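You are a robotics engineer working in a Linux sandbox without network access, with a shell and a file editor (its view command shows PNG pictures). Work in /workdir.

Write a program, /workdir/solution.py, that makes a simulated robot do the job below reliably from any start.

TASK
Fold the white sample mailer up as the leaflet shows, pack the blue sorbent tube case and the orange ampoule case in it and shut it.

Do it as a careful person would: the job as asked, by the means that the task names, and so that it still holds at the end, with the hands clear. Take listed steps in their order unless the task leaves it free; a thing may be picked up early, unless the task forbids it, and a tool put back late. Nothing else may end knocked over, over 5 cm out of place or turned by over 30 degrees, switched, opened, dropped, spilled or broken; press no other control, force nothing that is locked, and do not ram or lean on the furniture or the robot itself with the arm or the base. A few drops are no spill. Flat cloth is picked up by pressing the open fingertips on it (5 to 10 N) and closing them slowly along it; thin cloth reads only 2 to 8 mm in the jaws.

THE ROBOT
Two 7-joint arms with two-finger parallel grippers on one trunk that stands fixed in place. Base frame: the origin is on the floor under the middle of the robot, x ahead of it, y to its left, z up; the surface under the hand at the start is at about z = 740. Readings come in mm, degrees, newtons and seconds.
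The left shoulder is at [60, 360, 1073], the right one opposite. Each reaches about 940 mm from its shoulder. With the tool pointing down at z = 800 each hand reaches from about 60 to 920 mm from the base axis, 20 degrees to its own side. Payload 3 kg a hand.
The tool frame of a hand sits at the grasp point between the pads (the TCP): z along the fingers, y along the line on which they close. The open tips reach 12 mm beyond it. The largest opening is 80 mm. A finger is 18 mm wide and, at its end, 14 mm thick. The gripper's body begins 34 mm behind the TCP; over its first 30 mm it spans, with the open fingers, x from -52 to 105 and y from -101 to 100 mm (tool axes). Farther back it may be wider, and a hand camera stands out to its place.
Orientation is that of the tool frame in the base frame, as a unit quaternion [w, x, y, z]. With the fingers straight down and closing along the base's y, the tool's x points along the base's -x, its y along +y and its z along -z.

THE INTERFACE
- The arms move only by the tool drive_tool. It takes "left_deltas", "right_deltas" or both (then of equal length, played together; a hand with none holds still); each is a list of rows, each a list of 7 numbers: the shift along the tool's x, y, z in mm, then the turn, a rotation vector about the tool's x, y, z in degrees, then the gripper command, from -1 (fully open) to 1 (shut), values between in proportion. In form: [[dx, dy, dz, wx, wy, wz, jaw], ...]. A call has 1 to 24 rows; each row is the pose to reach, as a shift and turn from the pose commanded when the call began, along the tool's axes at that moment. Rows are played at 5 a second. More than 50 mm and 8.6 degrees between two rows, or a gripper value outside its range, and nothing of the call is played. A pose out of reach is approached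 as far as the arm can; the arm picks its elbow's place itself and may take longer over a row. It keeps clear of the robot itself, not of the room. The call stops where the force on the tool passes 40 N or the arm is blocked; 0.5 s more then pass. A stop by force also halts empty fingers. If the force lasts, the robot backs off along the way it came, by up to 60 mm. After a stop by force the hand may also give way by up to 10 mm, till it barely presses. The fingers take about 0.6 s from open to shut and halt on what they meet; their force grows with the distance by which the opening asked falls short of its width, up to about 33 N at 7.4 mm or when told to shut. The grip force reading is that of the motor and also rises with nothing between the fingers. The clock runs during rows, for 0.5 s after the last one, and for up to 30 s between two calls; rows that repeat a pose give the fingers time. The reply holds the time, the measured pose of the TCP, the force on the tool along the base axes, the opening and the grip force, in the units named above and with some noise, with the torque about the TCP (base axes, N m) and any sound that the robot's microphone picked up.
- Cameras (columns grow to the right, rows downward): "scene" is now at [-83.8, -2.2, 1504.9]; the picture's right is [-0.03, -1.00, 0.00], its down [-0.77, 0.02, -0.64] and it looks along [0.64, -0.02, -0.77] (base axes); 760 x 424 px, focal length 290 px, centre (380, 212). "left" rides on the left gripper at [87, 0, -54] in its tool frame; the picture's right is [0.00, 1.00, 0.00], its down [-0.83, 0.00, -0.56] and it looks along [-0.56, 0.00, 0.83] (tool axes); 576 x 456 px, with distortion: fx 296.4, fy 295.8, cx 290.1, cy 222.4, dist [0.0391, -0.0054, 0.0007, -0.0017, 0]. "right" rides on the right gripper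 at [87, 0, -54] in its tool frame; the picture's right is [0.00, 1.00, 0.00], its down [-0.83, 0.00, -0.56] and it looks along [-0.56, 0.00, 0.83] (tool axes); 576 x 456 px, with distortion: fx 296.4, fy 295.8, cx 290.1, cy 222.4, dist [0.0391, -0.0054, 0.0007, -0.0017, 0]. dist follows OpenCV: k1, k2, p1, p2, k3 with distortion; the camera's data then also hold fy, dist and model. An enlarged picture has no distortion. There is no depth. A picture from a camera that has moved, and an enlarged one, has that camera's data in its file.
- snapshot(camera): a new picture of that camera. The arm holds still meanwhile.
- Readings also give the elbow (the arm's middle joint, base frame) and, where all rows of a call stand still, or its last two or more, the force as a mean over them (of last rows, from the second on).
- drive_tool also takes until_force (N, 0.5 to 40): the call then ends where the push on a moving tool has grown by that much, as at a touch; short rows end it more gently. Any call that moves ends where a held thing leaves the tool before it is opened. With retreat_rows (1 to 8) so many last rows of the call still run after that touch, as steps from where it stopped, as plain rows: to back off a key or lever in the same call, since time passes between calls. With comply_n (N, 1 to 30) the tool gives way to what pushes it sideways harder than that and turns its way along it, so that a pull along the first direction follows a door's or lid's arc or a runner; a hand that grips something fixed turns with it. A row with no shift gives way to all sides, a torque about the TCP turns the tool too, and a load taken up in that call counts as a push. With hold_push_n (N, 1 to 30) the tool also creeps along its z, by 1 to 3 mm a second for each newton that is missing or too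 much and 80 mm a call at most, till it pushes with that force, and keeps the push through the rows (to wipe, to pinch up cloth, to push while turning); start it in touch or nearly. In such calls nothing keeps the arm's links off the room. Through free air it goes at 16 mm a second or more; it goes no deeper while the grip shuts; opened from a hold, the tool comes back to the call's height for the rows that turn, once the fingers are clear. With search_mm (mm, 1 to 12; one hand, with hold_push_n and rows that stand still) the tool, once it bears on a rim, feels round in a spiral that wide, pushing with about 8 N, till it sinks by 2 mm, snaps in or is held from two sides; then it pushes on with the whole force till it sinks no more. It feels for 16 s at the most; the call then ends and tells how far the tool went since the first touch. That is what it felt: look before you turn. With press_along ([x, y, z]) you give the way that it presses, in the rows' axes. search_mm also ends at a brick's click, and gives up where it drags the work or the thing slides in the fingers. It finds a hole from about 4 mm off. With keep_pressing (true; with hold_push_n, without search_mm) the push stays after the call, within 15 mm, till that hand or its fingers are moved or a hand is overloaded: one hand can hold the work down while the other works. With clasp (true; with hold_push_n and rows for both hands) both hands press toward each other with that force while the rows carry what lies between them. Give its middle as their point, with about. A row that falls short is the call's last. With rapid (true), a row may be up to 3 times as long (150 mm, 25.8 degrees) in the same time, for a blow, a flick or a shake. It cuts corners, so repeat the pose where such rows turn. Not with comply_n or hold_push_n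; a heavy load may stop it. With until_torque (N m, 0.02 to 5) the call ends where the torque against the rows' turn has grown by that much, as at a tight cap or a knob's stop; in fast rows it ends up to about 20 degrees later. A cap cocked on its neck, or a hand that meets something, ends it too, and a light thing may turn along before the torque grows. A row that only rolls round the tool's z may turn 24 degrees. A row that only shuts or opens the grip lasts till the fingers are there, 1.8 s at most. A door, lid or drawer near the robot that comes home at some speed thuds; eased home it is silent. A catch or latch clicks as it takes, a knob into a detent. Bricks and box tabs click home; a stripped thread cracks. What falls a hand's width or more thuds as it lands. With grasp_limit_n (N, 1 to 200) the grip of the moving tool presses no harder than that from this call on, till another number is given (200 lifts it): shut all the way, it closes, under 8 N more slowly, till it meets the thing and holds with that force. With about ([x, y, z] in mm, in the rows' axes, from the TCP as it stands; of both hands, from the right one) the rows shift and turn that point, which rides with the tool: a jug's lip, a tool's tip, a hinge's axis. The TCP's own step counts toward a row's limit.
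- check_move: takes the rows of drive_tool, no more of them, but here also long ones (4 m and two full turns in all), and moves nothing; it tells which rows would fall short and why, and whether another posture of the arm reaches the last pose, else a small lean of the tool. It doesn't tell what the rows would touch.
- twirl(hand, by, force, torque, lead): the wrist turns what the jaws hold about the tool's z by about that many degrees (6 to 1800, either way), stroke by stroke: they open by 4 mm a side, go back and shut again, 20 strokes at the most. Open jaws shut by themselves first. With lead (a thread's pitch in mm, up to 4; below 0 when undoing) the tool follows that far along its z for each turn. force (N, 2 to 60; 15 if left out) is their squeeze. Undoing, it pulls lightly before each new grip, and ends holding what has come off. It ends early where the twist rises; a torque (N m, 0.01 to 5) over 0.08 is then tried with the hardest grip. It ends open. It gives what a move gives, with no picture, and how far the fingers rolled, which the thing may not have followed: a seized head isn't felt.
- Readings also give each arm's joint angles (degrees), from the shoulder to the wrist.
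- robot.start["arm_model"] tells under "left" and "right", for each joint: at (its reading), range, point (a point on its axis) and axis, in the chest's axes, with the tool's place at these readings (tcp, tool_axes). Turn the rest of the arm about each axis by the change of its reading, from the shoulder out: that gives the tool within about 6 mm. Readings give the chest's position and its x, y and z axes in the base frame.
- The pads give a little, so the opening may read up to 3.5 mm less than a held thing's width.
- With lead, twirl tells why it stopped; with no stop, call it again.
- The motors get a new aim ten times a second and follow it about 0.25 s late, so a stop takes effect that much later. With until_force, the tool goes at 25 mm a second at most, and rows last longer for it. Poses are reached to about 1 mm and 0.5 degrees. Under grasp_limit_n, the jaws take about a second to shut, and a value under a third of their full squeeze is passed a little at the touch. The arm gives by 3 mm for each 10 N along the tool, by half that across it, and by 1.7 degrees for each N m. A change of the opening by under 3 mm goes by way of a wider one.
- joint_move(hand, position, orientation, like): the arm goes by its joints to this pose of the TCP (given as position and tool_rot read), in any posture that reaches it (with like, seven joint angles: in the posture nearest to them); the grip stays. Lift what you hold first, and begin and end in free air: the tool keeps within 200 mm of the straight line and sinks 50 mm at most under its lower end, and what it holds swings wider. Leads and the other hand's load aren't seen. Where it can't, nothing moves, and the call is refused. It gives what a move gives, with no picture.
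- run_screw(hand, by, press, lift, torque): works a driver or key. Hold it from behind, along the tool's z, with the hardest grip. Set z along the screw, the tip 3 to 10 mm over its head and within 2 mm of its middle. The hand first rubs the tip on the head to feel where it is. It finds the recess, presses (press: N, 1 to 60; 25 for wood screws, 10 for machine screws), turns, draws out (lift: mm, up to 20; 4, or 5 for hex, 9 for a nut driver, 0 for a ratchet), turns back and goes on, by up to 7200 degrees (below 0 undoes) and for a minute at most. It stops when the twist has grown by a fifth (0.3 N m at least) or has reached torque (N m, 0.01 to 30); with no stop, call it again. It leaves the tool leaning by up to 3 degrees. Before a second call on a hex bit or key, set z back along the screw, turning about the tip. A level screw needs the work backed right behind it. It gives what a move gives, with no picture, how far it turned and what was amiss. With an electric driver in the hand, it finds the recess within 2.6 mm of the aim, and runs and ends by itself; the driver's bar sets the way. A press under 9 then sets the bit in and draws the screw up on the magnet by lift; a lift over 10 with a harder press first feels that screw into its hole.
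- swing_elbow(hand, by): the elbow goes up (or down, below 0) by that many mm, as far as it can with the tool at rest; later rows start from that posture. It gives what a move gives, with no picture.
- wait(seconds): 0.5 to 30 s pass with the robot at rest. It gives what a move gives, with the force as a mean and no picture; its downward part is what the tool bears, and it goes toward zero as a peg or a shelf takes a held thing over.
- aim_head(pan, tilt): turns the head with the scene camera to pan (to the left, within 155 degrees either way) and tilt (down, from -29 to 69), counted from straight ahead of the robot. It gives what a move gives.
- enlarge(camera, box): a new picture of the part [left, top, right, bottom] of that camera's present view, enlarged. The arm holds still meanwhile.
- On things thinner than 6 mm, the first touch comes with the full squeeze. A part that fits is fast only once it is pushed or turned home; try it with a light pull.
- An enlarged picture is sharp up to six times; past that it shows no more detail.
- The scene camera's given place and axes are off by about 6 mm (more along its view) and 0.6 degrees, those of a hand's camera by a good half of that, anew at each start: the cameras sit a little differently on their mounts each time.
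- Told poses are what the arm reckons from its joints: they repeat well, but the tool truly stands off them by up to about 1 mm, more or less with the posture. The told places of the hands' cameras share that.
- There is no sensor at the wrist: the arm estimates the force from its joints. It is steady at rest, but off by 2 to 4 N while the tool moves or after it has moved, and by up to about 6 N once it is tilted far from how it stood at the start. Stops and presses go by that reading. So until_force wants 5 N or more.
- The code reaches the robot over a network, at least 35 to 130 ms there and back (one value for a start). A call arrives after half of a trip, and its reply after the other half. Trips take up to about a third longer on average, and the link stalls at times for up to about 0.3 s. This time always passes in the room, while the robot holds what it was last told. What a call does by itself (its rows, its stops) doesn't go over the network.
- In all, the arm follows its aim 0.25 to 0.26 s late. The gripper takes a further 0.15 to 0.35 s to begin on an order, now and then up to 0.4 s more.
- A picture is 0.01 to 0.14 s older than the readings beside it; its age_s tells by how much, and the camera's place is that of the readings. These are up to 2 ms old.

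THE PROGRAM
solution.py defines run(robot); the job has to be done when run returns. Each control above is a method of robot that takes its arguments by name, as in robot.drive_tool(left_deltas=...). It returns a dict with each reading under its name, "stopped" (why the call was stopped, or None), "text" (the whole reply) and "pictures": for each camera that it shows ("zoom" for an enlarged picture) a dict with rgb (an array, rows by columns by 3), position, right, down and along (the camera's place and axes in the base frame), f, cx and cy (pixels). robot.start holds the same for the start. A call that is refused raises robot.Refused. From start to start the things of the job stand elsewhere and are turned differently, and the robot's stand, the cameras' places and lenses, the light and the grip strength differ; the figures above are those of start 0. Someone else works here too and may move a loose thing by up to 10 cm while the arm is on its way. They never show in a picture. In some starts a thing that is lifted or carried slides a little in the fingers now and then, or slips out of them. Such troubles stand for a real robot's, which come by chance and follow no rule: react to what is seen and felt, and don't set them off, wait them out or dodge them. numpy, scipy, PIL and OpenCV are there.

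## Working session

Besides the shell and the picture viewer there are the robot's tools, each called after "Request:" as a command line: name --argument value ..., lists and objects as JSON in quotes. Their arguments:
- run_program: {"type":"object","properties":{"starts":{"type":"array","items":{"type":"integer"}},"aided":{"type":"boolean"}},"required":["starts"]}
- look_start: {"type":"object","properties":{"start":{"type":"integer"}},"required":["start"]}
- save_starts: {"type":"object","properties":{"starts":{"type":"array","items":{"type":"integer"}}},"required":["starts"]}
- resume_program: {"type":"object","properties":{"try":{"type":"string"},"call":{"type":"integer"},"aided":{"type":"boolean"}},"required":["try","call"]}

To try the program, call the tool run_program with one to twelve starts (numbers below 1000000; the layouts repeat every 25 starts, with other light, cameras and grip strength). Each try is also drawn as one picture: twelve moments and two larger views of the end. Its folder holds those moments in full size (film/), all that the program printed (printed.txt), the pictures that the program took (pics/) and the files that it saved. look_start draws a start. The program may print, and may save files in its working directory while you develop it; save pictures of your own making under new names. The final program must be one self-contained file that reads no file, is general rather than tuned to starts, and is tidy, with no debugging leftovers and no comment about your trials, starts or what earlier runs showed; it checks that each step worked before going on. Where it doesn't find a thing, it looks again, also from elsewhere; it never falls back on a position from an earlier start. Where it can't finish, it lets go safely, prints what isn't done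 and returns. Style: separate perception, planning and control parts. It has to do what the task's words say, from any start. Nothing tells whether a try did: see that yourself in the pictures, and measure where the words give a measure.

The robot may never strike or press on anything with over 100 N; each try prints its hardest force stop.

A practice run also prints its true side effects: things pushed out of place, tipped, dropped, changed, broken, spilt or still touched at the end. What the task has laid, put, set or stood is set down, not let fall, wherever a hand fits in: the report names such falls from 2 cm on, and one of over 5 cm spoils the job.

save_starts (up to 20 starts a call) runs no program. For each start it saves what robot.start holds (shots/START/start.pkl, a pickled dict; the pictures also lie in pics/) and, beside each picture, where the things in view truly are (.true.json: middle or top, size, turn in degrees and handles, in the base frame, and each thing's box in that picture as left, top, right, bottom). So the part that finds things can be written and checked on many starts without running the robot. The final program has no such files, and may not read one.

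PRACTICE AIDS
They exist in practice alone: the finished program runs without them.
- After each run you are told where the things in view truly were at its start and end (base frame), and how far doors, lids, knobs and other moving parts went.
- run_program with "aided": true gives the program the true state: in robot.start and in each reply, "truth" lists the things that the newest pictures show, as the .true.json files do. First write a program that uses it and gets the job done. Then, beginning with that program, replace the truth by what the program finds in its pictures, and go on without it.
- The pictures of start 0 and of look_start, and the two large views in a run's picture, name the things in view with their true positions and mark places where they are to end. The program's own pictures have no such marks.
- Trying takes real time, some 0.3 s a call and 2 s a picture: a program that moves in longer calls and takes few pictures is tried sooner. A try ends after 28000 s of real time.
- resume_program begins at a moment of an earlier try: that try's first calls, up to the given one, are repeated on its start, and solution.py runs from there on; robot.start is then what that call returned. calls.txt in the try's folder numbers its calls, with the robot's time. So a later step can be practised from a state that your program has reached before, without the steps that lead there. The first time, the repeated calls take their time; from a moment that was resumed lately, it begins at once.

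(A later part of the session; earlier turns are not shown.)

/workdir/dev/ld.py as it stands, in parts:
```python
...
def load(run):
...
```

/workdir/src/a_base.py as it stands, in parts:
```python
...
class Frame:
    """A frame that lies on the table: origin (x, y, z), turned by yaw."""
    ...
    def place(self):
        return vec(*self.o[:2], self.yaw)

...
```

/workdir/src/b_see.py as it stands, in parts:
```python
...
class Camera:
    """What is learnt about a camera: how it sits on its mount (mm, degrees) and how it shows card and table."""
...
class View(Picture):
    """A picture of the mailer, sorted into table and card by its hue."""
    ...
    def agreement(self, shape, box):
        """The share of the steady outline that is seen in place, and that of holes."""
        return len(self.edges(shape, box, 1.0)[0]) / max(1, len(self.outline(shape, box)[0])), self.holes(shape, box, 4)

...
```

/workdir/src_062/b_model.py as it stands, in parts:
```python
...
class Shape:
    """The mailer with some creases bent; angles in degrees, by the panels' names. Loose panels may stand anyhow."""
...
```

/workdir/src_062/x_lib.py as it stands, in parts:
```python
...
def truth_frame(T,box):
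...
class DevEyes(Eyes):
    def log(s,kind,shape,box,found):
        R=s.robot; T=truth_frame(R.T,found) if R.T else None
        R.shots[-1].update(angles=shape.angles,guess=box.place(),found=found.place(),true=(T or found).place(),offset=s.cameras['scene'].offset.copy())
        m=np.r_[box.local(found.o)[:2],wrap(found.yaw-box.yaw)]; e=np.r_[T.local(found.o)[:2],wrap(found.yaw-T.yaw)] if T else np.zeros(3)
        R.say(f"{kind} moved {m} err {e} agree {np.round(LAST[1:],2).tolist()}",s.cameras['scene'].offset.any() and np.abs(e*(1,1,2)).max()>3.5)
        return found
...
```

```bash
cd /workdir && cat src/e_plan.py src/f_steps.py; cat src/x_lib.py src/x_dev.py; cat mk.sh
```

```text
# ---------------------------------------------------------------- planning

ORIGIN = Frame(0, 0, 0)
TRAY_HEIGHT = 23.0
SHIFT_COST = 1.5


class Rehearsal(Hands):
    """Notes the poses that a step goes through, and moves nothing."""

    def __init__(self):
        self.at, self.poses, self.clicks = dict(REST), {hand: [] for hand in HANDS}, 0

    def move(self, hand, *poses, **pace):
        self.poses[hand] += poses
        self.at[hand] = poses[-1]

    def travel(self, hand, goal, height, carrying=False):
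        self.move(hand, goal.raised_to(height), goal)

    def lag(self, hand):
        return np.full(3, np.nan)

    def expect(self, hand, least, most, what):
        pass

    def expect_click(self):
        pass

    def wait(self, seconds):
        pass


def excess(amount, scale):
    """A cost that is nothing within a limit, 1 at `scale` beyond it, and steep from there."""
    return (np.maximum(amount, 0.0) / scale) ** 3


def strain(hand, poses, places):
    """How near an arm comes to its full stretch or its wrist's stop, for each place of the poses' frame."""
    rows = np.array([np.r_[pose.p - HAND_LENGTH * pose.R[:, 2], pose.R.T.ravel()] for pose in poses])
    rows = rows[np.unique(np.rint(rows / ([25] * 3 + [0.3] * 9)), axis=0, return_index=True)[1]]
    wrist, x, y, z = rows.reshape(-1, 4, 3).transpose(1, 0, 2)
    shoulder = complex(*SHOULDER[hand][:2]) - places[..., 0] - 1j * places[..., 1]
    shoulder = shoulder[..., None, None] * np.exp(-1j * np.radians(places[..., 2, None, None]))
    wrist = wrist - (shoulder.real * X + shoulder.imag * Y + SHOULDER[hand][2] * Z)
    forearm = unit(unit(wrist * (1, 1, 0)) - 0.6 * Z)
    across = forearm - z * np.sum(forearm * z, -1, keepdims=True)
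    span = np.linalg.norm(wrist - 88.0 * unit(across), axis=-1)
    twist = wrap(SIDE[hand] * np.degrees(np.arctan2(np.sum(across * y, -1), -np.sum(across * x, -1))) + 45.0)
    twist *= np.linalg.norm(across, axis=-1) > 0.5
    return excess(span.max(-1) - 680.0, 14.0) + excess(np.abs(twist).max(-1) - 130.0, 15.0)


def plan_grasp(case, width):
    """The left hand's pose on a case, and its roll: far out, the hand tips toward its shoulder as the reach needs."""
    away = case.o - SHOULDER['left']
    heading = wrap(2 * case.yaw, 2 * np.degrees(np.arctan2(away[1], away[0])) + 210.0) / 2
    options = []
    for lean, roll in lattice(range(-10, 11, 5), range(-15, 1)):
        height = max(3.0, 1.5 + (width / 2 + 14) * sind(-roll) + TIP * sind(abs(lean)))
        pose = Frame(*case.o[:2], 0, case.o[2]).pose((0, 0, height), attitude(heading, lean, roll), width + 20)
        stretched = max(strain('left', [pose], np.zeros((1, 3)))[0] - 12.0, 0.0)
        options.append((10 * stretched + abs(lean) - 3 * roll, pose, roll))
    return min(options, key=lambda option: option[0])[1:]


def crowded(cases):
    """Whether a finger beside one case would come down on the other."""
    for colour, neighbour in permutations(cases, 2):
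        beside = CASES[colour][1] / 2 + np.arange(5, 32, 2)
        fingers = cases[neighbour].local(cases[colour].world(lattice([-13, 0, 13], np.r_[beside, -beside], [0])))
        if (np.abs(fingers[:, :2]) < np.array(CASES[neighbour]) / 2).all(1).any():
            return True
    return False


def far_out(case):
    """Whether the hand would have to tip so far that one finger barely meets the case."""
    return plan_grasp(case, 46.0)[1] < -6


def plan_slide(cases, bench):
    """A case and the way to slide it, if one lies too far out or too near the other for a sound grip."""
    for colour, case in cases.items():
        if far_out(case):
            way = 27.0 * unit((SHOULDER['left'] - case.o) * (1, 1, 0))
            if crowded({**cases, colour: case.moved(*way @ case.R)}):
                return next(neighbour for neighbour in cases.values() if neighbour is not case), way
            return case, way
    if not crowded(cases):
        return None
    options = []
    for case, neighbour in permutations(cases.values(), 2):
        apart = case.local(neighbour.o)[1]
        goal, behind = (case.moved(v=-np.sign(apart) * way) for way in (np.clip(83 - abs(apart), 12, 40), 50))
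        options.append(((far_out(goal), bench.room('tray', behind.o[None], np.zeros(3))), case, goal.o - case.o))
    return min(options, key=lambda option: option[0])[1:]


def thinned(points, spacing=12.0):
    return points[np.unique(np.rint(points[:, :2] / spacing), axis=0, return_index=True)[1]]


class Demand:
    """The room that the mailer and the hands at work on it need, in the mailer's frame."""

    def __init__(self, shape, poses=None, spare=0.0, from_cases=0.0):
        self.spare, self.from_cases = spare, from_cases
        self.poses = {hand: rows for hand, rows in (poses or {}).items() if rows}
        card = np.vstack([shape.rim[::3], *shape.corners.values()])
        hands = [pose.points() - ORIGIN.o for rows in self.poses.values() for pose in rows]
        points = np.vstack([card, *hands])
        self.flat, self.low = thinned(card[card[:, 2] < 2 * CARD], 30.0), thinned(points[points[:, 2] < TRAY_HEIGHT])
        self.high = points[cv2.convexHull(np.float32(points[:, :2]), returnPoints=False).ravel()]
        self.high = np.vstack([self.high, (self.high + np.roll(self.high, 1, 0)) / 2])
        self.borne = thinned(np.vstack([shape.corners['floor'], points[points[:, 2] < -3.0]]))

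    def cost(self, bench, places):
        return (excess(25.0 + self.spare - bench.room('tray', self.low, places), 14.0)
                + excess(self.from_cases - bench.room('case', self.low, places), 14.0)
                + excess(40.0 - bench.room('tall', self.high, places), 20.0)
                + excess(20.0 - bench.room('edge', self.borne, places), 14.0)
                + excess(-20.0 - bench.room('edge', self.flat, places), 70.0)
                + sum(strain(hand, poses, places) for hand, poses in self.poses.items()))


class Planner:
    """Chooses where on the table each step is done, and how the mailer gets there."""

    def __init__(self, steps, bench):
        self.steps, self.bench, self.demands, self.costs = steps, bench, [], None
        for step in steps:
            rehearsal = Rehearsal()
            step.act(rehearsal, ORIGIN, lambda: None)
            self.demands.append(Demand(step.before, rehearsal.poses, from_cases=125.0 if step.case else 0.0))
        self.places = lattice(np.arange(480, 741, 20), np.arange(-400, -59, 20), np.arange(-230, -49, 10))

    def cost(self, index, places):
        step, (x, y) = self.steps[index], (places[:, :2] - SHOULDER['left'][:2]).T
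        off, slant = places - step.station, wrap(places[:, 2] - np.degrees(np.arctan2(y, x)))
        off[:, 2] = wrap(off[:, 2])
        cost = np.sum((off / (120.0, 160.0, 25.0)) ** 2, 1) + excess(slant - step.most_slant, 4.0)
        near = cost < 8.0
        cost[near] += self.demands[index].cost(self.bench, places[near])
        return np.where(near, cost, 1e3)

    def station(self, index, box):
        """The best place for a step, with the later ones in mind, and how much worse the present place is."""
        if self.costs is None:
            self.costs = [self.cost(k, self.places) for k in range(len(self.steps))]
        ahead = np.zeros(len(self.places) + 1)
        for k in range(len(self.steps) - 1, index - 1, -1):
            total = np.r_[self.costs[k], self.cost(k, box.place()[None])] + ahead
            ahead = np.minimum(total, total.min() + self.steps[k].shift_cost)
        best = total[:-1].argmin()
        return Frame(*self.places[best]), total[-1] - total[best]

    def first_leg(self, step, box, goal):
        """The grip and the end of a straight shift: to the goal, or to a place from which the way is better."""
        start, end, demand = box.place(), goal.place(), Demand(step.before, spare=8.0)
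        end[2] = wrap(end[2], start[2])
        aside = lattice(range(-120, 121, 30), range(-120, 121, 30), [-15, 0, 15])
        stops = np.vstack([start + (end - start) * part + aside for part in (0.1, 0.5, 0.9)])

        def legs(a, b):
            way = a[..., None, :] + (b - a)[..., None, :] * np.linspace(0, 1, 12)[:, None]
            strains = np.array([strain(grip.hand, [grip.pose(ORIGIN), grip.pose(ORIGIN, 150)], way).max(-1)
                                for grip in step.grips])
            length = np.linalg.norm((b - a) * (1, 1, 3), axis=-1)
            return demand.cost(self.bench, way[..., 1:, :]).max(-1) + strains.min(0) + length / 300.0, strains.argmin(0)
        (direct, grip), (first, grips), (second, _) = legs(start, end), legs(start, stops), legs(stops, end)
        best = np.argmin(first + second)
        if direct <= first[best] + second[best] + 1.0:
            return step.grips[grip], Frame(*end)
        return step.grips[grips[best]], Frame(*stops[best])


# ---------------------------------------------------------------- the job

class Step:
    """A piece of the work: its moves, the creases it leaves bent, and the place that suits the arms best.

    most_slant bounds the mailer's yaw, counted from the left arm's line of reach: beyond it that wrist turns over."""

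    def __init__(self, name, act, result, station, grips, shift_cost=SHIFT_COST, case=None, most_slant=180.0):
        self.name, self.act, self.result, self.grips, self.shift_cost = name, act, result, grips, shift_cost
        self.station, self.case, self.most_slant = vec(*station), case, most_slant
        self.before = self.midway = self.after = None


def list_steps():
    sideways, facing, nearer = (620, -160, -197), (600, -200, -90), (590, -130, -90)
    slots = [SlotGrip(hand, side, way) for hand in HANDS[::-1] for side in (-1, 1) for way in (-1, 1)]
    front, flank = [FrontGrip(hand, -30.0, 0.0) for hand in HANDS], [FlankGrip()]
    steps = [Step('front wall', raise_front, {'front': 83}, sideways, slots),
             Step('back wall', raise_back, {'back': 81}, sideways, front, 5.0)]
    for hand in HANDS:
        ears = {f'{hand} front ear': 88, f'{hand} back ear': 88}
        steps += [Step(f'{hand} ears', held(fold_ears, hand), ears, facing, front)]
    for hand in HANDS[::-1]:
        walls = {'front': FRONT, 'back': 85, **{f'{hand} {part}': 90 for part in ('outer', 'top', 'inner')}}
        steps += [Step(f'{hand} side wall', held(fold_side, hand), walls, facing, front, most_slant=-32.0)]
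    steps += [Step('left wing', held(fold_wing, 'left'), {'left wing': 99}, facing, flank),
              Step('right wing', flank_held(fold_wing), {'right wing': 99}, facing, flank),
              Step('tuck flap', flank_held(fold_tuck), {'lid': -64, 'tuck': 65}, facing, flank),
              *[Step(f'{colour} case', stow, {}, nearer, flank, case=colour) for colour in CASES],
              Step('lid', shut_lid, {'back': 87, 'lid': 94, 'tuck': 85}, nearer, flank, 10.0)]
    shape = Shape()
    for step in steps:
        moving = [name for name, angle in step.result.items() if abs(angle - shape.angles.get(name, 0)) > 10]
        step.before, step.midway, step.after = shape, Shape(shape.angles, moving), shape.bent(step.result)
        shape = step.after
    return steps
import pickle,time
np.set_printoptions(precision=1, suppress=True, linewidth=200)
SH={'front wall':'front','back wall':'back','lid':'lid','tuck flap':'tuck'}
for _h in HANDS: SH.update({f'{_h} {a}':f'{_h} {b}' for a,b in(('front ear','front ear'),('back ear','back ear'),('outer wall','outer'),('wall top','top'),('inner wall','inner'),('lid wing','wing'))})
short=lambda n:n[0].upper() if ' ' not in n else ''.join(w[0] for w in n.split())
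def truth_frame(T,box):
    m=T.get('white sample mailer'); yaws=[m['yaw']] if m else []; P=[(0,0,*m['centre'][:2])] if m else []; y0=yaws[0] if m else box.yaw
    for k,a,p in(('front wall',180,(0,-54)),('back wall',0,(0,54)),('right outer wall',90,(93.2,0)),('left outer wall',-90,(-93.2,0)),('right wall top',90,(152.3,0)),('left wall top',-90,(-152.3,0)),('right inner wall',90,(159.2,0)),('left inner wall',-90,(-159.2,0)),('lid',0,(0,113)),('tuck flap',0,(0,217.7))):
        if k in T:
            yaws.append(wrap(np.degrees(np.arctan2(T[k]['axis'][1],T[k]['axis'][0]))+a,y0))
            if T[k]['pivot'][2]<744: P.append((*p,*T[k]['pivot'][:2]))
    if not P: return None
    P=np.array(P); f=lambda x:np.r_[(Frame(*x).world(np.c_[P[:,:2],P[:,0]*0])[:,:2]-P[:,2:]).ravel(),3*(x[2]-np.mean(yaws))]
    return Frame(*least_squares(f,[*P[0,2:],y0]).x)
class Spy:
    def __init__(s,robot): s.r=robot; s.start=robot.start; s.n=0; s.log=[]; s.Refused=robot.Refused; s.t=0; s.T={}; s.known={}; s.tag=''; s.fmax=0; s.shots=[]; s.lines=[]; SPY[:]=[s]
    def say(s,t,loud=False):
        s.lines.append(f'[{s.n}] {t}')
        if loud: print(s.lines[-1])
    def __getattr__(s,name):
        def call(**kw):
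            r=getattr(s.r,name)(**kw); s.n+=1; s.t=r.get('t',s.t)
            if name in('drive_tool','wait','joint_move'):
                s.log.append({k:v for k,v in r.items() if k not in('truth','pictures')}|{'n':s.n,'tag':s.tag})
                s.fmax=max(s.fmax,*[np.linalg.norm(r[h+'_force']) for h in HANDS])
                for l in r['text'].split('\n'):
                    if l and not l.startswith(('t:','left_','right_','chest','head','left joints allow','right joints allow','stops so')): s.say('> '+l[:110],False)
            if name in('enlarge','snapshot'):
                s.T={t['name'].replace('white sample mailer ',''):t for t in (r.get('truth') or [])}
                s.known.update({v:s.T[k]['now'] for k,v in SH.items() if k in s.T})
                s.shots.append(dict(n=s.n,tag=s.tag,camera=kw['camera'],truth=s.T,known=dict(s.known),reply=s.log[-1] if s.log else None,pic={k:v for k,v in list(r['pictures'].values())[0].items() if k!='rgb'}))
            return r
        return call
class DevEyes(Eyes):
    def log(s,kind,shape,box,found):
        R=s.robot; T=truth_frame(R.T,found) if R.T else None
        R.shots[-1].update(angles=shape.angles,guess=box.place(),found=found.place(),true=(T or found).place(),offset=s.cameras['scene'].offset.copy())
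        m=np.r_[box.local(found.o)[:2],wrap(found.yaw-box.yaw)]; e=np.r_[T.local(found.o)[:2],wrap(found.yaw-T.yaw)] if T else np.zeros(3)
        R.say(f"{kind} moved {m} err {e} agree {np.round(LAST[1:],2).tolist()}",s.cameras['scene'].offset.any() and np.abs(e*(1,1,2)).max()>3.5)
        return found
    def mailer(s,shape,box): return s.log('mailer',shape,box,super().mailer(shape,box))
    def glance(s,shape,box):
        try: super().glance(shape,box)
        finally: LAST[1:]=0,0; s.log('glance',shape,box,box)
    def calibrate(s,box):
        try: return s.log('cal',Shape(),box,super().calibrate(box))
        except Trouble as e: s.robot.say(f'cal: {e}',True); raise
    def cs(s,kind,colour,f):
        t=[v for k,v in s.robot.T.items() if k.startswith(colour)]
        if f is None: s.robot.say(f'{kind} {colour} none',True)
        elif t: T=Frame(*t[0]['centre'][:2],t[0]['yaw']); s.robot.say(f'{kind} {colour} {f.place()} err {T.local(f.o)[:2]} {wrap(2*(f.yaw-T.yaw))/2:.1f}')
        return f
    def case(s,colour,view): return s.cs('case',colour,super().case(colour,view))
    def case_below(s,colour,*a): return s.cs('below',colour,super().case_below(colour,*a))
LAST=[0,0,0]; _mm=match_mailer; _sm=shift_mailer; _ch=View.change; SPY=[]
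def match_mailer(*a): LAST[:]=_mm(*a); SPY[0].say(f'match {a[3]} {np.round(LAST[1:],2).tolist()}') if LAST[2]>0.06 or LAST[1]<0.2 else 0; return tuple(LAST)
def shift_mailer(h,box,look,grip,end): SPY[0].say(f'shift {grip.hand} {box.place().round()} {end.place().round()}'); return _sm(h,box,look,grip,end)
def _change(s,*a):
    c=_ch(s,*a); SPY[0].say(f'change {c:.2f}',c<0.7); return 1.0 if SHADOW else c
View.change=_change; SHADOW=False
class DevJob(Job):
    def attempt(s):
        R=s.eyes.robot; R.tag=s.step.name; step=s.step; super().attempt(); ok=s.failures==0; K=R.known; seen=[SH.get(t) for t in R.T]
        good=all(abs(K.get(k,0)-v)<16 for k,v in step.result.items() if k in seen)
        R.say(f't={R.t:.0f} {step.name} {"ok" if ok else "no"} {"" if good else "BAD"} F{R.fmax:.0f} '+' '.join(f'{short(k)}={v:.0f}' for k,v in K.items() if k in seen and(abs(v-step.before.angles.get(k,0))>2 or k in step.result)),(ok and not good) or step.name=='lid'); R.fmax=0
        return ok
def run(robot):
    R=Spy(robot); H=Hands(R); t=time.time()
    try: J=DevJob(H,DevEyes(R,H)); J.run()
    except Trouble as e: print('TROUBLE',e)
    finally: pickle.dump(dict(log=R.log,shots=R.shots),open('log.pkl','wb')); open('notes.txt','w').write('\n'.join(R.lines)+'\n')
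    print('real',round(time.time()-t))
#!/bin/bash
cd /workdir/src; cat a_base.py b_model.py b_see.py b_table.py b_eyes.py c_hands.py d_moves.py e_plan.py f_steps.py g_job.py ${2-x_lib.py} ${1:-x_dev.py} > ../solution.py; python3 -c "import ast;ast.parse(open('/workdir/solution.py').read())"
```

```bash
cd /workdir && cat src/d_moves.py
```

```text
# ---------------------------------------------------------------- control: holding and shifting the mailer

FRONT, BACK = 88.0, 87.0


class SlotGrip:
    """Two fingertips spread in the floor's slots, to slide the flat blank."""

    def __init__(self, hand, side, way):
        self.hand, self.side, self.way = hand, side, way

    def pose(self, box, height=0.0, gap=54.0):
        return box.pose((self.side * 86.75 + self.way * 0.3, 0, height), attitude(90 - 90 * self.way, -40), gap,
                        (-TIP, 0, 12))

    def take(self, hands, box, look):
        hands.travel(self.hand, self.pose(box, 60, 43), 900)
        look()
        hands.lower(self.hand, self.pose(box, 12, 43))
        hands.press(self.hand, self.pose(box, -2, 43))
        hands.grip(self.hand, 54)

    def shift(self, hands, frames):
        hands.move(self.hand, *[self.pose(frame) for frame in frames])

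    def release(self, hands):
        hands.grip(self.hand, 43)
        hands.lift(self.hand, 12)


class WallGrip:
    """Fingers shut on a standing wall."""

    def take(self, hands, box, look):
        hands.travel(self.hand, self.pose(box, 60).opened(38), 990)
        look()
        hands.lower(self.hand, self.pose(box).opened(38))
        hands.grip(self.hand, 0)
        hands.expect(self.hand, *self.thickness, 'the wall')

    def hold(self, hands, box, look):
        self.take(hands, box, look)
        hands.move(self.hand, self.pose(box, -2))
        look()

    def shift(self, hands, frames):
        hands.move(self.hand, *[self.pose(frame, 1) for frame in frames], self.pose(frames[-1]), carrying=True)

    def release(self, hands):
        hands.move(self.hand, hands.at[self.hand].shifted(Z * 1.5))
        hands.grip(self.hand, 30)
        hands.lift(self.hand, 60)


class FrontGrip(WallGrip):
    thickness = (1.0, 6.0)

    def __init__(self, hand, u=60.0, lean=27.0):
        self.hand, self.u, self.lean = hand, u, lean

    def pose(self, box, height=0.0):
        point = (SIDE[self.hand] * self.u, -54 - 33 * cosd(FRONT), CARD / 2 + 33 * sind(FRONT) + height)
        return box.pose(point, turn(X, 90 - FRONT) @ sided(self.hand, 0, self.lean), 0)


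class FlankGrip(WallGrip):
    hand, thickness = 'left', (6.0, 12.0)

    def pose(self, box, height=0.0):
        return box.pose((-89.8, -32, 42 + height), attitude(270, 25), 0)


def shift_mailer(hands, box, look, grip, goal):
    grip.take(hands, box, look)
    count = int(max(abs(wrap(goal.yaw - box.yaw)) / 4, np.linalg.norm(goal.o - box.o) / 10)) + 1
    grip.shift(hands, [box.toward(goal, k / count) for k in range(count + 1)])
    grip.release(hands)


# ---------------------------------------------------------------- control: front and back wall

def press_pose(box, u, v, height, heading, lean, gap=80.0):
    """Open fingers on a flat panel."""
    return box.pose((u, v, height), attitude(heading, lean), gap, (TIP, 0, 12))


def press_floor(hands, hand, box, look, way, lean):
    """Holds the blank down, leaning toward the back (way = 1) or the front (-1)."""
    def at(height):
        return press_pose(box, 0, way * 10, height, way * 90, lean)
    hands.travel(hand, at(60), 900)
    look()
    hands.lower(hand, at(12))
    hands.press(hand, at(-6.5))
    look()


def edge_pose(box, length, u, angle, inset, thick, depth, lean, roll=0.0, twist=0.0):
    """A fingertip at the free edge of a flap that hinges at v = -54 and is raised by `angle`."""
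    reach, under = length - inset, CARD / 2 - thick
    point = (u, -54 - reach * cosd(angle) - under * sind(angle), CARD / 2 + reach * sind(angle) - under * cosd(angle))
    pose = box.pose(point, attitude(-90, lean, roll) @ turn(Z, twist), 40, (-TIP, -u, 12 - depth))
    return Pose(pose.p, pose.R @ turn(Z, 180), 40) if length > 100 else pose


def walk_under(hands, hand, box, length):
    """One finger feels for the edge and rubs it up; the other steps under it and leans in.

    Returns the frame as felt. An edge that is not met has been raised before."""
    seen, push = box, 3.0 if length < 100 else 2.2

    def at(u, rise, depth, lean, roll, twist):
        return edge_pose(box, length, u, rise * 58.5 / length, push, min(rise / 7, 2), depth, lean, roll, twist)
    start = edge_pose(box, length, 34, 0, -8, 0, 0, 0, 0, -3)
    hands.travel(hand, start.shifted(Z * 12), 900)
    hands.move(hand, start, step=4)
    for _ in range(5):
        hands.move(hand, at(34, 0, 0, 0, 0, -3), step=2)
        missing = 2.6 - hands.lag(hand) @ box.R[:, 1]
        if not abs(missing) > 0.4:
            break
        box = box.moved(v=missing)
    else:
        box = seen
    hands.move(hand, *[at(34, rise, 0, 0, 0.85 * rise, -3) for rise in (1, 3, 5, 7)])
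    hands.move(hand, at(34, 7, 0, 0, 6, -1.5), at(34, 7, 0, 0, 6, 0))
    hands.move(hand, at(-34, 7, 7.1, 0, 6, 1.5), at(-34, 7, 7.1, 0, 6, 3))
    hands.move(hand, *[at(-34, rise, 7.1, lean, roll, twist)
                       for rise, lean, roll, twist in ((8, 3, 3, 3), (10, 8, 0, 3), (13, 14, 0, 1.5), (16, 20, 0, 0))],
               swing=2)
    return box


def raise_front(hands, box, look):
    def under(*angles):
        return [edge_pose(box, 58.5, -34, angle, 2, 2, 7.1, 20) for angle in angles]

    def behind(*angles):
        return [edge_pose(box, 58.5, 0, angle, 8, 0, 0, 20) for angle in angles]
    press_floor(hands, 'right', box.moved(u=40), look, 1, 22)
    box = walk_under(hands, 'left', box, 58.5)
    hands.move('left', *under(*range(20, 61, 5)), *behind(*range(70, 106, 5), 90, 75),
               edge_pose(box, 58.5, 0, 45, -8, 0, 8, 20))
    hands.lift('right', 15)
    hands.move('right', press_pose(box, 0, 95, 12, 90, 15))
    hands.press('right', press_pose(box, 0, 95, -4, 90, 15))
    hands.move('left', *under(50, 60), *behind(*range(70, 146, 5)))
    hands.wait(8)
    hands.move('left', *behind(*range(135, 74, -10)), behind(70)[0].shifted(box.R @ vec(0, -15, 30)))
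    hands.lift('right', 15)


def lid_push_pose(box, angle, reach=198.0):
    """The fingertips behind the back wall and lid, which are raised together by `angle`."""
    point = (0, 54 + reach * cosd(angle) + CARD / 2 * sind(angle), CARD / 2 * (1 - cosd(angle)) + reach * sind(angle))
    return box.pose(point, attitude(-90, -np.clip(105 - angle, 28, 58)), 40, (TIP, 0, 12))


def raise_back(hands, box, look):
    def push(angles, reach=lambda angle: 198.0):
        return [lid_push_pose(box, angle, reach(angle)) for angle in angles]
    press_floor(hands, 'left', box, look, -1, 15)
    behind = walk_under(hands, 'right', box.moved(yaw=180), 215.5)
    box = behind.moved(yaw=-180)
    hands.move('right', *[edge_pose(behind, 215.5, -34, angle, 1, 1, 7.1, lean)
                          for angle, lean in zip(np.linspace(4.7, 10, 16), np.linspace(22.4, 58, 16))])
    hands.move('right', edge_pose(behind, 215.5, -34, 10, 1, 1, 22, 58), step=4)
    hands.move('right', *push(range(11, 36, 3), lambda angle: np.interp(angle, (10, 35), (195, 198))))
    hands.move('right', *push(range(39, 80, 4)), *push(range(71, 22, -8)))
    hands.lift('left', 15)
    hands.travel('left', press_pose(box, 178, 0, 12, 0, 20, 60), 880)
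    hands.press('left', press_pose(box, 178, 0, -6, 0, 20, 60))
    hands.move('right', *push(range(29, 112, 4)))
    hands.move('right', *push(range(114, 131, 4)),
               *[lid_push_pose(box, 130 + (198 - reach) / 20, reach) for reach in range(190, 69, -10)])
    hands.move('right', *push(range(138, 153, 2), lambda angle: 70.0))
    hands.wait(20)
    hands.move('right', *push(range(150, 104, -5), lambda angle: 70 + (152 - angle) * 2.7), *push(range(100, 74, -5)))
    hands.lift('left', 15)


# ---------------------------------------------------------------- control: ears and side walls

def touch_pose(box, point, normal, R, gap=0.0, finger=0):
    """The foremost corner of the shut tips, or of one finger, at `point` of a panel with this normal."""
    half, into = vec(TIP, 7.0 if finger else 14.0, 0), -normal @ R
    spot = half * np.tanh(3 * into)
    spot += into * (np.abs(into) @ half - into @ spot) + vec(0, finger * (gap / 2 + 7), 12)
    return box.pose(point + normal * CARD / 2, R, gap, spot)


def stand_off(hands, hand, box):
    """Up out of the box and out to the side, where the hand can turn clear of the lid."""
    here = hands.at[hand]
    u, v, height = box.local(here.p)
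    hands.move(hand, *[Pose(box.world(point), here.R, here.gap)
                       for point in ((u, min(v, 0), max(height, 100)), (SIDE[hand] * 200, -20, 140))])


def held(work, hand):
    """The step in which `hand` does some work while the other holds the front wall."""
    def step(hands, box, look):
        grip = FrontGrip(other(hand))
        grip.hold(hands, box, look)
        work(hands, hand, box)
        stand_off(hands, hand, box)
        grip.release(hands)
    return step


def ear_pose(box, hand, wall, stand, angle, R, height, gap=0.0, reach=35.0):
    """The tips on the outside of an ear of the front (wall = -1) or back (1) wall."""
    side, tilt = SIDE[hand], turn(X, wall * (stand - 90))
    on_ear = vec(side * reach * cosd(angle), -wall * reach * sind(angle), height)
    point = vec(side * 90, wall * 54, CARD / 2) + tilt @ on_ear
    return touch_pose(box, point, tilt @ vec(side * sind(angle), wall * cosd(angle), 0), R, gap, side if gap else 0)


def fold_front_ear(hands, hand, box):
    def arc(angles):
        return [ear_pose(box, hand, -1, FRONT, angle, sided(hand, 270, 0, -15), 30) for angle in angles]
    hands.travel(hand, arc([-25])[0], 900)
    hands.move(hand, *arc(range(-10, 151, 10)))
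    hands.wait(8)
    hands.move(hand, *arc(range(135, 74, -15)), arc([75])[0].shifted(Z * 50))


def fold_back_ear(hands, hand, box):
    """A first stroke from the side brings the ear out from under the wing, a second from above creases it."""
    def beside(angles):
        return [ear_pose(box, hand, 1, 88, a, sided(hand, 180, -54, np.interp(a, (-20, 40), (-10, 0))), 33,
                         np.interp(a, (-10, 50), (80, 32)), np.interp(a, (-45, -10), (42, 35))) for a in angles]

    def above(angles):
        return [ear_pose(box, hand, 1, 85, a, sided(hand, np.interp(a, (80, 120), (268, 260)),
                                                    np.interp(a, (30, 100), (32, 18)),
                                                    np.interp(a, (80, 150), (-8, -1))), 36) for a in angles]
    out, forward = box.R @ vec(SIDE[hand], 0, 0), box.R @ vec(0, -50, 50)
    first = beside([-45])[0]
    hands.travel(hand, first.shifted(45 * out + 10 * Z), 880)
    hands.move(hand, first, step=15)
    hands.move(hand, *beside(range(-30, 91, 10)), *beside(range(75, 29, -15)))
    hands.move(hand, hands.at[hand].shifted(60 * out + 10 * Z))
    stand_off(hands, hand, box)
    first = above([28])[0]
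    hands.travel(hand, first.shifted(60 * out + forward), 880)
    hands.move(hand, first.shifted(forward), first.shifted(Z * 35), first, step=15)
    hands.move(hand, *above(range(40, 151, 10)))
    hands.wait(8)
    hands.move(hand, *above(range(135, 74, -15)), above([75])[0].shifted(box.R @ vec(0, -25, 45)))


def feel_ear(hands, hand, box, wall):
    """Makes sure, by a pinch, that an ear stands folded in."""
    pose = box.pose((SIDE[hand] * 90, wall * 22, 36), sided(hand, 270, 25 if wall > 0 else 0), 50)
    hands.move(hand, pose.backed(45))
    hands.lower(hand, pose)
    hands.grip(hand, 0)
    hands.expect(hand, 1.0, 5.0, 'the ear')
    hands.grip(hand, 30)
    hands.move(hand, hands.at[hand].backed(45))


def fold_ears(hands, hand, box):
    fold_front_ear(hands, hand, box)
    feel_ear(hands, hand, box, -1)
    stand_off(hands, hand, box)
    fold_back_ear(hands, hand, box)
    feel_ear(hands, hand, box, 1)


def true_back_wall(hands, hand, box):
    """Presses the back ear down, which pulls the back wall upright."""
    def on_ear(stand, above=0.0):
        point = vec(SIDE[hand] * 91, 54, CARD / 2) + turn(X, stand - 90) @ vec(0, -38, 47.5 + above)
        return box.pose(point, sided(hand, 270, 20), 0, (0, 0, 12))
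    clear = on_ear(90, 12).shifted(box.R @ vec(0, -20, 40))
    hands.travel(hand, clear.shifted(box.R @ vec(SIDE[hand] * 80, -20, 0)), 880)
    hands.move(hand, clear, on_ear(82, 25), on_ear(82, 4), step=15)
    hands.push(hand, *[on_ear(stand) for stand in (84, 87, 90, 92, 92)])
    hands.move(hand, on_ear(90, 12), clear, step=10)
    stand_off(hands, hand, box)


def raise_side(hands, hand, box):
    """The holding hand tips the box, so that the other can get under the side flap and stand it up."""
    def under(angle, R):
        point = vec(side * (93.2 + 105 * cosd(angle)), 0, CARD / 2 + 105 * sind(angle))
        return touch_pose(box, point, vec(side * sind(angle), 0, -cosd(angle)), R)
    side, holder, beside = SIDE[hand], other(hand), sided(hand, 180, -48)
    level = hands.at[holder]
    tipped = (level.shifted(Z * 2).swung(box.world((0, 54, 0)), box.R[:, 0], -4)
              .swung(box.world((-side * 219, 0, 0)), box.R[:, 1], -side * 8))
    hands.travel(hand, box.pose((side * 245, 0, 40), beside, 0), 900)
    hands.move(holder, tipped, step=10, swing=3)
    hands.move(hand, box.pose((side * 225, 0, 29), beside, 0), box.pose((side * 202, 0, 27), beside, 0), step=15)
    hands.move(holder, level, step=10, swing=3)
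    hands.move(hand, *[under(angle, beside) for angle in range(20, 63, 6)],
               *[under(62, beside @ turn(Z, -side * spin)) for spin in range(6, 91, 7)])
    hands.move(hand, *[under(angle, sided(hand, 270, 0, np.interp(angle, (62, 90), (-48, -35))))
                       for angle in range(66, 91, 6)])


def roll_side_in(hands, hand, box):
    """Rolls the inner wall over the ears, squeezes it home and presses its tabs into the slots."""
    def over(angle, gap, reach):
        normal = vec(side * cosd(angle), 0, sind(angle))
        point = vec(side * (89.8 - reach * sind(angle)), 0, 58 + reach * cosd(angle)) + 3.45 * normal
        return touch_pose(box, point, normal, sided(hand, 270, 0, np.interp(angle, (0, 90), (-35, -15))), gap, side)

    def astride(gap, height, outer=None, roll=0.0):
        """Centred on the finished wall, or with the outer pad at u = `outer`."""
        u = 90.0 if outer is None else outer - gap / 2
        return box.pose((side * u, 0, height), sided(hand, 270, 0, roll), gap)
    side = SIDE[hand]
    hands.move(hand, *[over(angle, 0, 45 - angle / 18) for angle in range(10, 51, 10)])
    hands.move(hand, *[over(50, gap, 42) for gap in (10, 20, 30, 40, 44, 44)])
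    hands.move(hand, *[over(angle, 44, 40) for angle in range(60, 91, 10)])
    hands.move(hand, astride(44, 40, 98, -10), astride(44, 22, 96.5), step=5, swing=3)
    hands.move(hand, *[astride(gap, 19, 95.5) for gap in (36, 28, 20, 20)])
    for squeeze in (7, 0, 5, 8, 0, 3):
        hands.push(hand, *[astride(gap, 19) for gap in (14, 14, squeeze, squeeze, squeeze)])
        hands.push(hand, *[astride(squeeze, height) for height in (16, 13, 10, 8, 8)])
        hands.push(hand, *[astride(14, height) for height in (8, 8, 8, 12, 16, 12, 8, 8)])
        if hands.clicks:
            break
    hands.push(hand, *[astride(30, height) for height in (16, 12, 8, 8, 14, 22)])
    hands.move(hand, astride(30, 82), step=15)
    hands.expect_click()


def fold_side(hands, hand, box):
    true_back_wall(hands, hand, box)
    raise_side(hands, hand, box)
    roll_side_in(hands, hand, box)


# ---------------------------------------------------------------- control: the lid

LID = 104.7


def fold_wing(hands, hand, box):
    side, tilt = SIDE[hand], turn(X, BACK - 90)
    R, out = tilt @ sided(hand, 0, 70), box.R @ vec(side, 0, 0)

    def behind(angle):
        point = vec(side * 82.3, 54, CARD / 2) + tilt @ vec(side * 36 * cosd(angle), -36 * sind(angle), 112)
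        return touch_pose(box, point, tilt @ vec(side * sind(angle), cosd(angle), 0), R, 60, side)

    def astride(gap):
        return box.pose(vec(side * 58, 54, CARD / 2) + tilt @ vec(0, -CARD / 2, 112), R, gap)
    hands.travel(hand, behind(-25).shifted(50 * out), 900)
    hands.move(hand, behind(-25), *[behind(angle) for angle in range(-10, 131, 10)], step=20)
    hands.move(hand, astride(50), astride(30))
    hands.grip(hand, 4)
    hands.expect(hand, 4.8, 9.0, 'the wing')
    hands.wait(1)
    hands.grip(hand, 60)
    hands.move(hand, hands.at[hand].shifted(100 * out), step=15)


def lid_point(slope, reach, above=0.0):
    """A point on the lid, which stands at `slope` (0 lies open behind the box, 180 is shut)."""
    return vec(0, 54 + 59 * cosd(BACK) + reach * cosd(slope) + above * sind(slope),
               CARD / 2 + 59 * sind(BACK) + reach * sind(slope) - above * cosd(slope))


def fold_tuck(hands, hand, box):
    """Holds the tuck flap upright and swings the lid back under it, which creases the flap and opens the box."""
    def at(slope, bend, gap=0.0):
        point = lid_point(slope, LID) + vec(35, 43 * cosd(slope + bend), 43 * sind(slope + bend))
        return box.pose(point, turn(X, slope + bend - 90) @ sided(hand, 0, 5), gap)
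    hands.travel(hand, at(BACK, 0, 70).shifted(Z * 40), 1020)
    hands.lower(hand, at(BACK, 0, 70))
    hands.grip(hand, 0)
    hands.expect(hand, 1.0, 5.0, 'the tuck flap')
    hands.move(hand, *[at(slope, BACK - slope) for slope in range(82, -23, -4)])
    hands.wait(15)
    hands.move(hand, *[at(slope, bend) for slope, bend in zip(np.linspace(-22, 20, 10), np.linspace(108, 68, 10))])
    hands.grip(hand, 40)
    hands.lift(hand, 60)


def flank_held(work):
    """The step in which the right hand does some work while the left holds its side wall."""
    def step(hands, box, look):
        grip = FlankGrip()
        grip.hold(hands, box, look)
        work(hands, 'right', box)
        grip.release(hands)
    return step


def shut_lid(hands, box, look):
    """One finger swings the lid over; the other steers the tuck flap in behind the front wall."""
    def hooked(slope, reach=85.0, u=62.0, lean=None, front=None):
        """The rear fingertip on the back of the lid; the other finger wide open, or at v = `front`."""
        point = lid_point(slope, reach, CARD / 2) + vec(u, 0, 0)
        lean = np.interp(slope, (40, 96, 100), (85, 10, 0)) if lean is None else lean
        gap = 80.0 if front is None else point[1] - front
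        return box.pose(point, turn(X, min(slope - 90, 0)) @ attitude(0, lean), gap, (0, -gap / 2, 12))

    def on(slope, reach, front=None):
        return hooked(slope, reach, 15, 0, front)

    def on_flank(depth):
        pose = box.pose((-94.6, 0, 61.9), sided('left', 0, 40), 64, (1, 0, 12))
        return pose.shifted(box.R @ vec(sind(20), 0, -cosd(20)) * depth)
    hands.travel('left', on_flank(-40), 900)
    look()
    hands.lower('left', on_flank(-10))
    hands.press('left', on_flank(7))
    look()
    hands.travel('right', hooked(90, u=140, lean=40), 930)
    hands.move('right', *[hooked(slope, u=125, lean=np.interp(slope, (40, 90), (85, 40)))
                          for slope in range(84, 11, -6)])
    hands.move('right', hooked(12), step=15)
    hands.move('right', *[hooked(slope) for slope in range(16, 97, 4)])
    hands.move('right', *[hooked(slope, np.interp(slope, (96, 120, 140, 148), (85, 80, 70, 66)),
                                 np.interp(slope, (100, 132), (62, 15))) for slope in range(100, 149, 4)])
    hands.move('right', *[on(148, reach, front) for reach, front in np.linspace((66, -80), (55, -39), 9)],
               *[on(148, 55, -39)] * 2)
    hands.move('right', *[on(slope, 55, np.interp(slope, (148, 155, 164), (-39, -42, -46)))
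                          for slope in range(150, 165, 2)])
    hands.move('right', *[on(164, 55, front) for front in (-56, -66, -76, -76)],
               *[on(slope, 55) for slope in range(166, 177, 2)])
    hands.lift('right', 20)
    hands.move('right', on(165, 88), *[on(slope, 90) for slope in (169, 173, 176, 179, 182, 182)], step=10)
    hands.wait(15)
    hands.lift('right', 30)
    hands.move('left', on_flank(-40), step=8)


# ---------------------------------------------------------------- control: the cases

def slide_case(hands, case, way):
    """Slides a case by the shut fingertips on its top; far out, the hand leans toward its shoulder."""
    x, y, _ = SHOULDER['left'] - case.o
    heading, lean = np.degrees(np.arctan2(y, x)) - case.yaw, np.interp(np.hypot(x, y), (700, 850), (0, 22))
    pose = press_pose(case, 0, 0, CASE_HEIGHT, heading, lean, 0)
    hands.travel('left', pose.shifted(Z * 30), 880)
    hands.lower('left', pose.shifted(Z * 5))
    hands.press('left', pose.shifted(Z * -3))
    hands.move('left', pose.shifted(way - Z * 3), step=4)
    hands.lift('left', 30)


def pick_up(hands, pose, width):
    hands.move('left', pose.shifted(Z * 25), step=15)
    hands.lower('left', pose, slack=6)
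    hands.grip('left', 0)
    hands.expect('left', width - 6, width + 4, 'the case')
    hands.lift('left', 30)


def set_down(hands, pose, width):
    """A case that has slid in the fingers may touch down a little early."""
    hands.lower('left', pose.opened(0), slack=15)
    hands.grip('left', width + 8)
    hands.lift('left', 70)


def stow(hands, box, look, colour='blue', roll=0.0):
    """Carries a case over the side wall and lays it in the box, rolled so that the hand clears the lid."""
    def at(u, height):
        return box.pose((u, 4, height), attitude(180, 0, roll), 0)
    roll, width = min(roll, -7.0), CASES[colour][1]
    hands.travel('left', at(-200, 42), 785, carrying=True)
    look()
    hands.expect('left', width - 6, width + 4, 'the case')
    hands.move('left', at(-170, 82), at(-10, 82), at(0, 52), step=33, carrying=True)
    set_down(hands, at(0, max(18 - 0.7 * roll, level(colour) + 8)), width)
```

```bash
cd /workdir && ls runs/062_start114 runs/062_start114/pics | head -50; cat dev/ld.py dev/sh.py; ls runs/062_start107; cat runs/062_start107/printed.txt
```

```text
runs/062_start114:
calls.txt
film
film.png
log.pkl
notes.txt
pics
printed.txt
solution.py

runs/062_start114/pics:
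000_left.json
000_left.png
000_right.json
000_right.png
000_scene.json
000_scene.png
005_scene.json
005_scene.png
006_zoom.json
006_zoom.png
007_zoom.json
007_zoom.png
008_zoom.json
008_zoom.png
009_zoom.json
009_zoom.png
010_zoom.json
010_zoom.png
011_zoom.json
011_zoom.png
014_scene.json
014_scene.png
015_zoom.json
015_zoom.png
016_zoom.json
016_zoom.png
017_zoom.json
017_zoom.png
018_zoom.json
018_zoom.png
019_zoom.json
019_zoom.png
020_zoom.json
020_zoom.png
023_scene.json
023_scene.png
024_zoom.json
024_zoom.png
025_zoom.json
import sys,glob,pickle,json,os
from PIL import Image
for f in 'a_base b_model b_see b_table b_eyes c_hands d_moves e_plan f_steps g_job'.split(): exec(open(f'/workdir/src/{f}.py').read())
np.set_printoptions(precision=1,suppress=True,linewidth=200)
def load(run):
    d=glob.glob(f'/workdir/runs/{run}')[0]; D=pickle.load(open(d+'/log.pkl','rb'))
    F=sorted(glob.glob(d+'/pics/*.png')); F=[f for f in F if not os.path.basename(f).startswith('000_')]
    Z_=[f for f in F if 'zoom' in f]; k=0
    for s in D['shots']:
        if s is D['shots'][0]: s['file']=[f for f in F if 'scene' in f][-1] if any('scene' in f for f in F) else None; continue
        s['file']=Z_[k] if k<len(Z_) else None; k+=1
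    off=[s['offset'] for s in D['shots'] if 'offset' in s]; D['offset']=off[-1] if off else np.zeros(6); D['dir']=d; D['match']=(k,len(Z_))
    return D
def view(D,s):
    C=D.setdefault('cams',{k:Camera() for k in('scene','left','right')})
    return View(dict(s['pic'],rgb=np.array(Image.open(s['file']).convert('RGB'))),C[s['camera']])
def calib(D):
    S=D['shots']; v=view(D,S[1]); b0=search_mailer(v,Shape(),Frame(620,-200,0),260,180)
    V=[view(D,S[k]) for k in(5,2,3,4)]; P=[fit_mailer(v,Shape(),search_mailer(v,Shape(),b0,36,6)) for v in V]; ag=[v.agreement(Shape(),p)[0] for v,p in zip(V,P)]
    box,D['cams']['scene'].offset,D['cams']['right'].offset=fit_cameras(V,P)
    return b0,box,ag
L_={}; exec(open('/workdir/src/x_lib.py').read().split('class Spy')[0],globals())
def calib(D):
    S=D['shots']; view(D,S[1]); k=[i for i,s in enumerate(S) if s['camera']=='right'][:3]; sc=S[k[-1]+1]
    T=truth_frame(sc['truth'],Frame(0,0,0)); V=[view(D,s) for s in [sc]+[S[i] for i in k]]
    box=fit_cameras(V,T.moved(5,5)); return T,box,[round(v.agreement(Shape(),box)[0],2) for v in V]
STEPS=list_steps()
def shape_for(s):
    keys=lambda a:{k for k,v in a.items()}
    for st in STEPS:
        for sh in (st.before,st.after):
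            if keys(sh.angles)==keys(s['angles']) and abs(sh.angles.get('lid',0)-s['angles'].get('lid',0))<20: return sh
# sh.py RUN:n ... overlay of found (green) and true (red) outlines
exec(open('/workdir/dev/ld.py').read())
ims=[]
for a in sys.argv[1:]:
    run,n=a.split(':'); D=load(run); view(D,D['shots'][1]); D['cams']['scene'].offset=D['offset']
    s=min(D['shots'],key=lambda s:abs(s['n']-int(n))); v=view(D,s); im=v.picture['rgb'].copy()
    S=[q for q in D['shots'] if q['n']<=s['n'] and 'angles' in q][-1]; sh=Shape(s.get('angles',S['angles']))
    T=truth_frame(s['truth'],Frame(*S['true'])) or Frame(*S['true'])
    for B,col in ((T,(255,0,0)),)+(((Frame(*s['found']),(0,255,0)),) if 'found' in s else ()):
        p,nn=v.outline(sh,B)
        for q in v.pixels(B.world(p)): cv2.circle(im,tuple(np.int32(q)),1,col,-1)
    for c in CASES: cv2.polylines(im,[np.int32(h) for h in v.patches(c)],True,(255,255,0),1)
    print(a,s['n'],s['tag'],'agree at truth',np.round(v.agreement(sh,T),2).tolist(),{k:round(x) for k,x in s['known'].items() if abs(x-sh.angles.get(k,0))>3})
    P=np.zeros((424,760,3),np.uint8); P[:min(424,im.shape[0]),:im.shape[1]]=im[:424,:760]; cv2.putText(P,a,(5,20),0,0.6,(255,255,0),2); ims.append(P)
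if len(ims)%2: ims.append(ims[0]*0)
Image.fromarray(np.vstack([np.hstack(ims[i:i+2]) for i in range(0,len(ims),2)])).save('/workdir/v.png')
calls.txt
film
film.png
log.pkl
notes.txt
pics
printed.txt
solution.py
[454] t=930 lid ok  F14 rt=88
real 1123
```

```bash
cd /workdir && cat > dev/t5.py <<'E'
exec(open('/workdir/dev/ld.py').read())
d='/workdir/runs/062_start114/pics/'
D=pickle.load(open('/workdir/runs/062_start114/log.pkl','rb')); S=D['shots']
F=sorted(glob.glob(d+'*.png')); F=[f for f in F if not os.path.basename(f).startswith('000')]
C=Camera(); ims=[]
for s,f in list(zip(S,F))[1:3]:
    v=View(dict(s['pic'],rgb=np.array(Image.open(f).convert('RGB'))),C); print(f,C.card,C.table)
    im=v.picture['rgb'].copy(); m=np.uint8(np.dstack([v.card,v.table,v.bare])*255)
    T=truth_frame(s['truth'],Frame(0,0,0)); print(T.place(), v.agreement(Shape(),T))
    P=np.zeros((424,1520,3),np.uint8); h,w=im.shape[:2]; P[:h,:w]=im[:424]; P[:h,760:760+w]=m[:424]; ims.append(P)
Image.fromarray(np.vstack(ims)).save('/workdir/v.png')
E
python3 dev/t5.py
```

```text
/workdir/runs/062_start114/pics/006_zoom.png [257.9 258.1 250.9] [146.5 172.9 190.6]
[ 552.  -309.3 -110.2] (0.12420382165605096, np.float64(0.4968152866242038))
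/workdir/runs/062_start114/pics/007_zoom.png [257.9 258.1 250.9] [146.5 172.9 190.6]
[ 552.  -309.3 -110.2] (0.030395136778115502, np.float64(0.5319148936170213))
```

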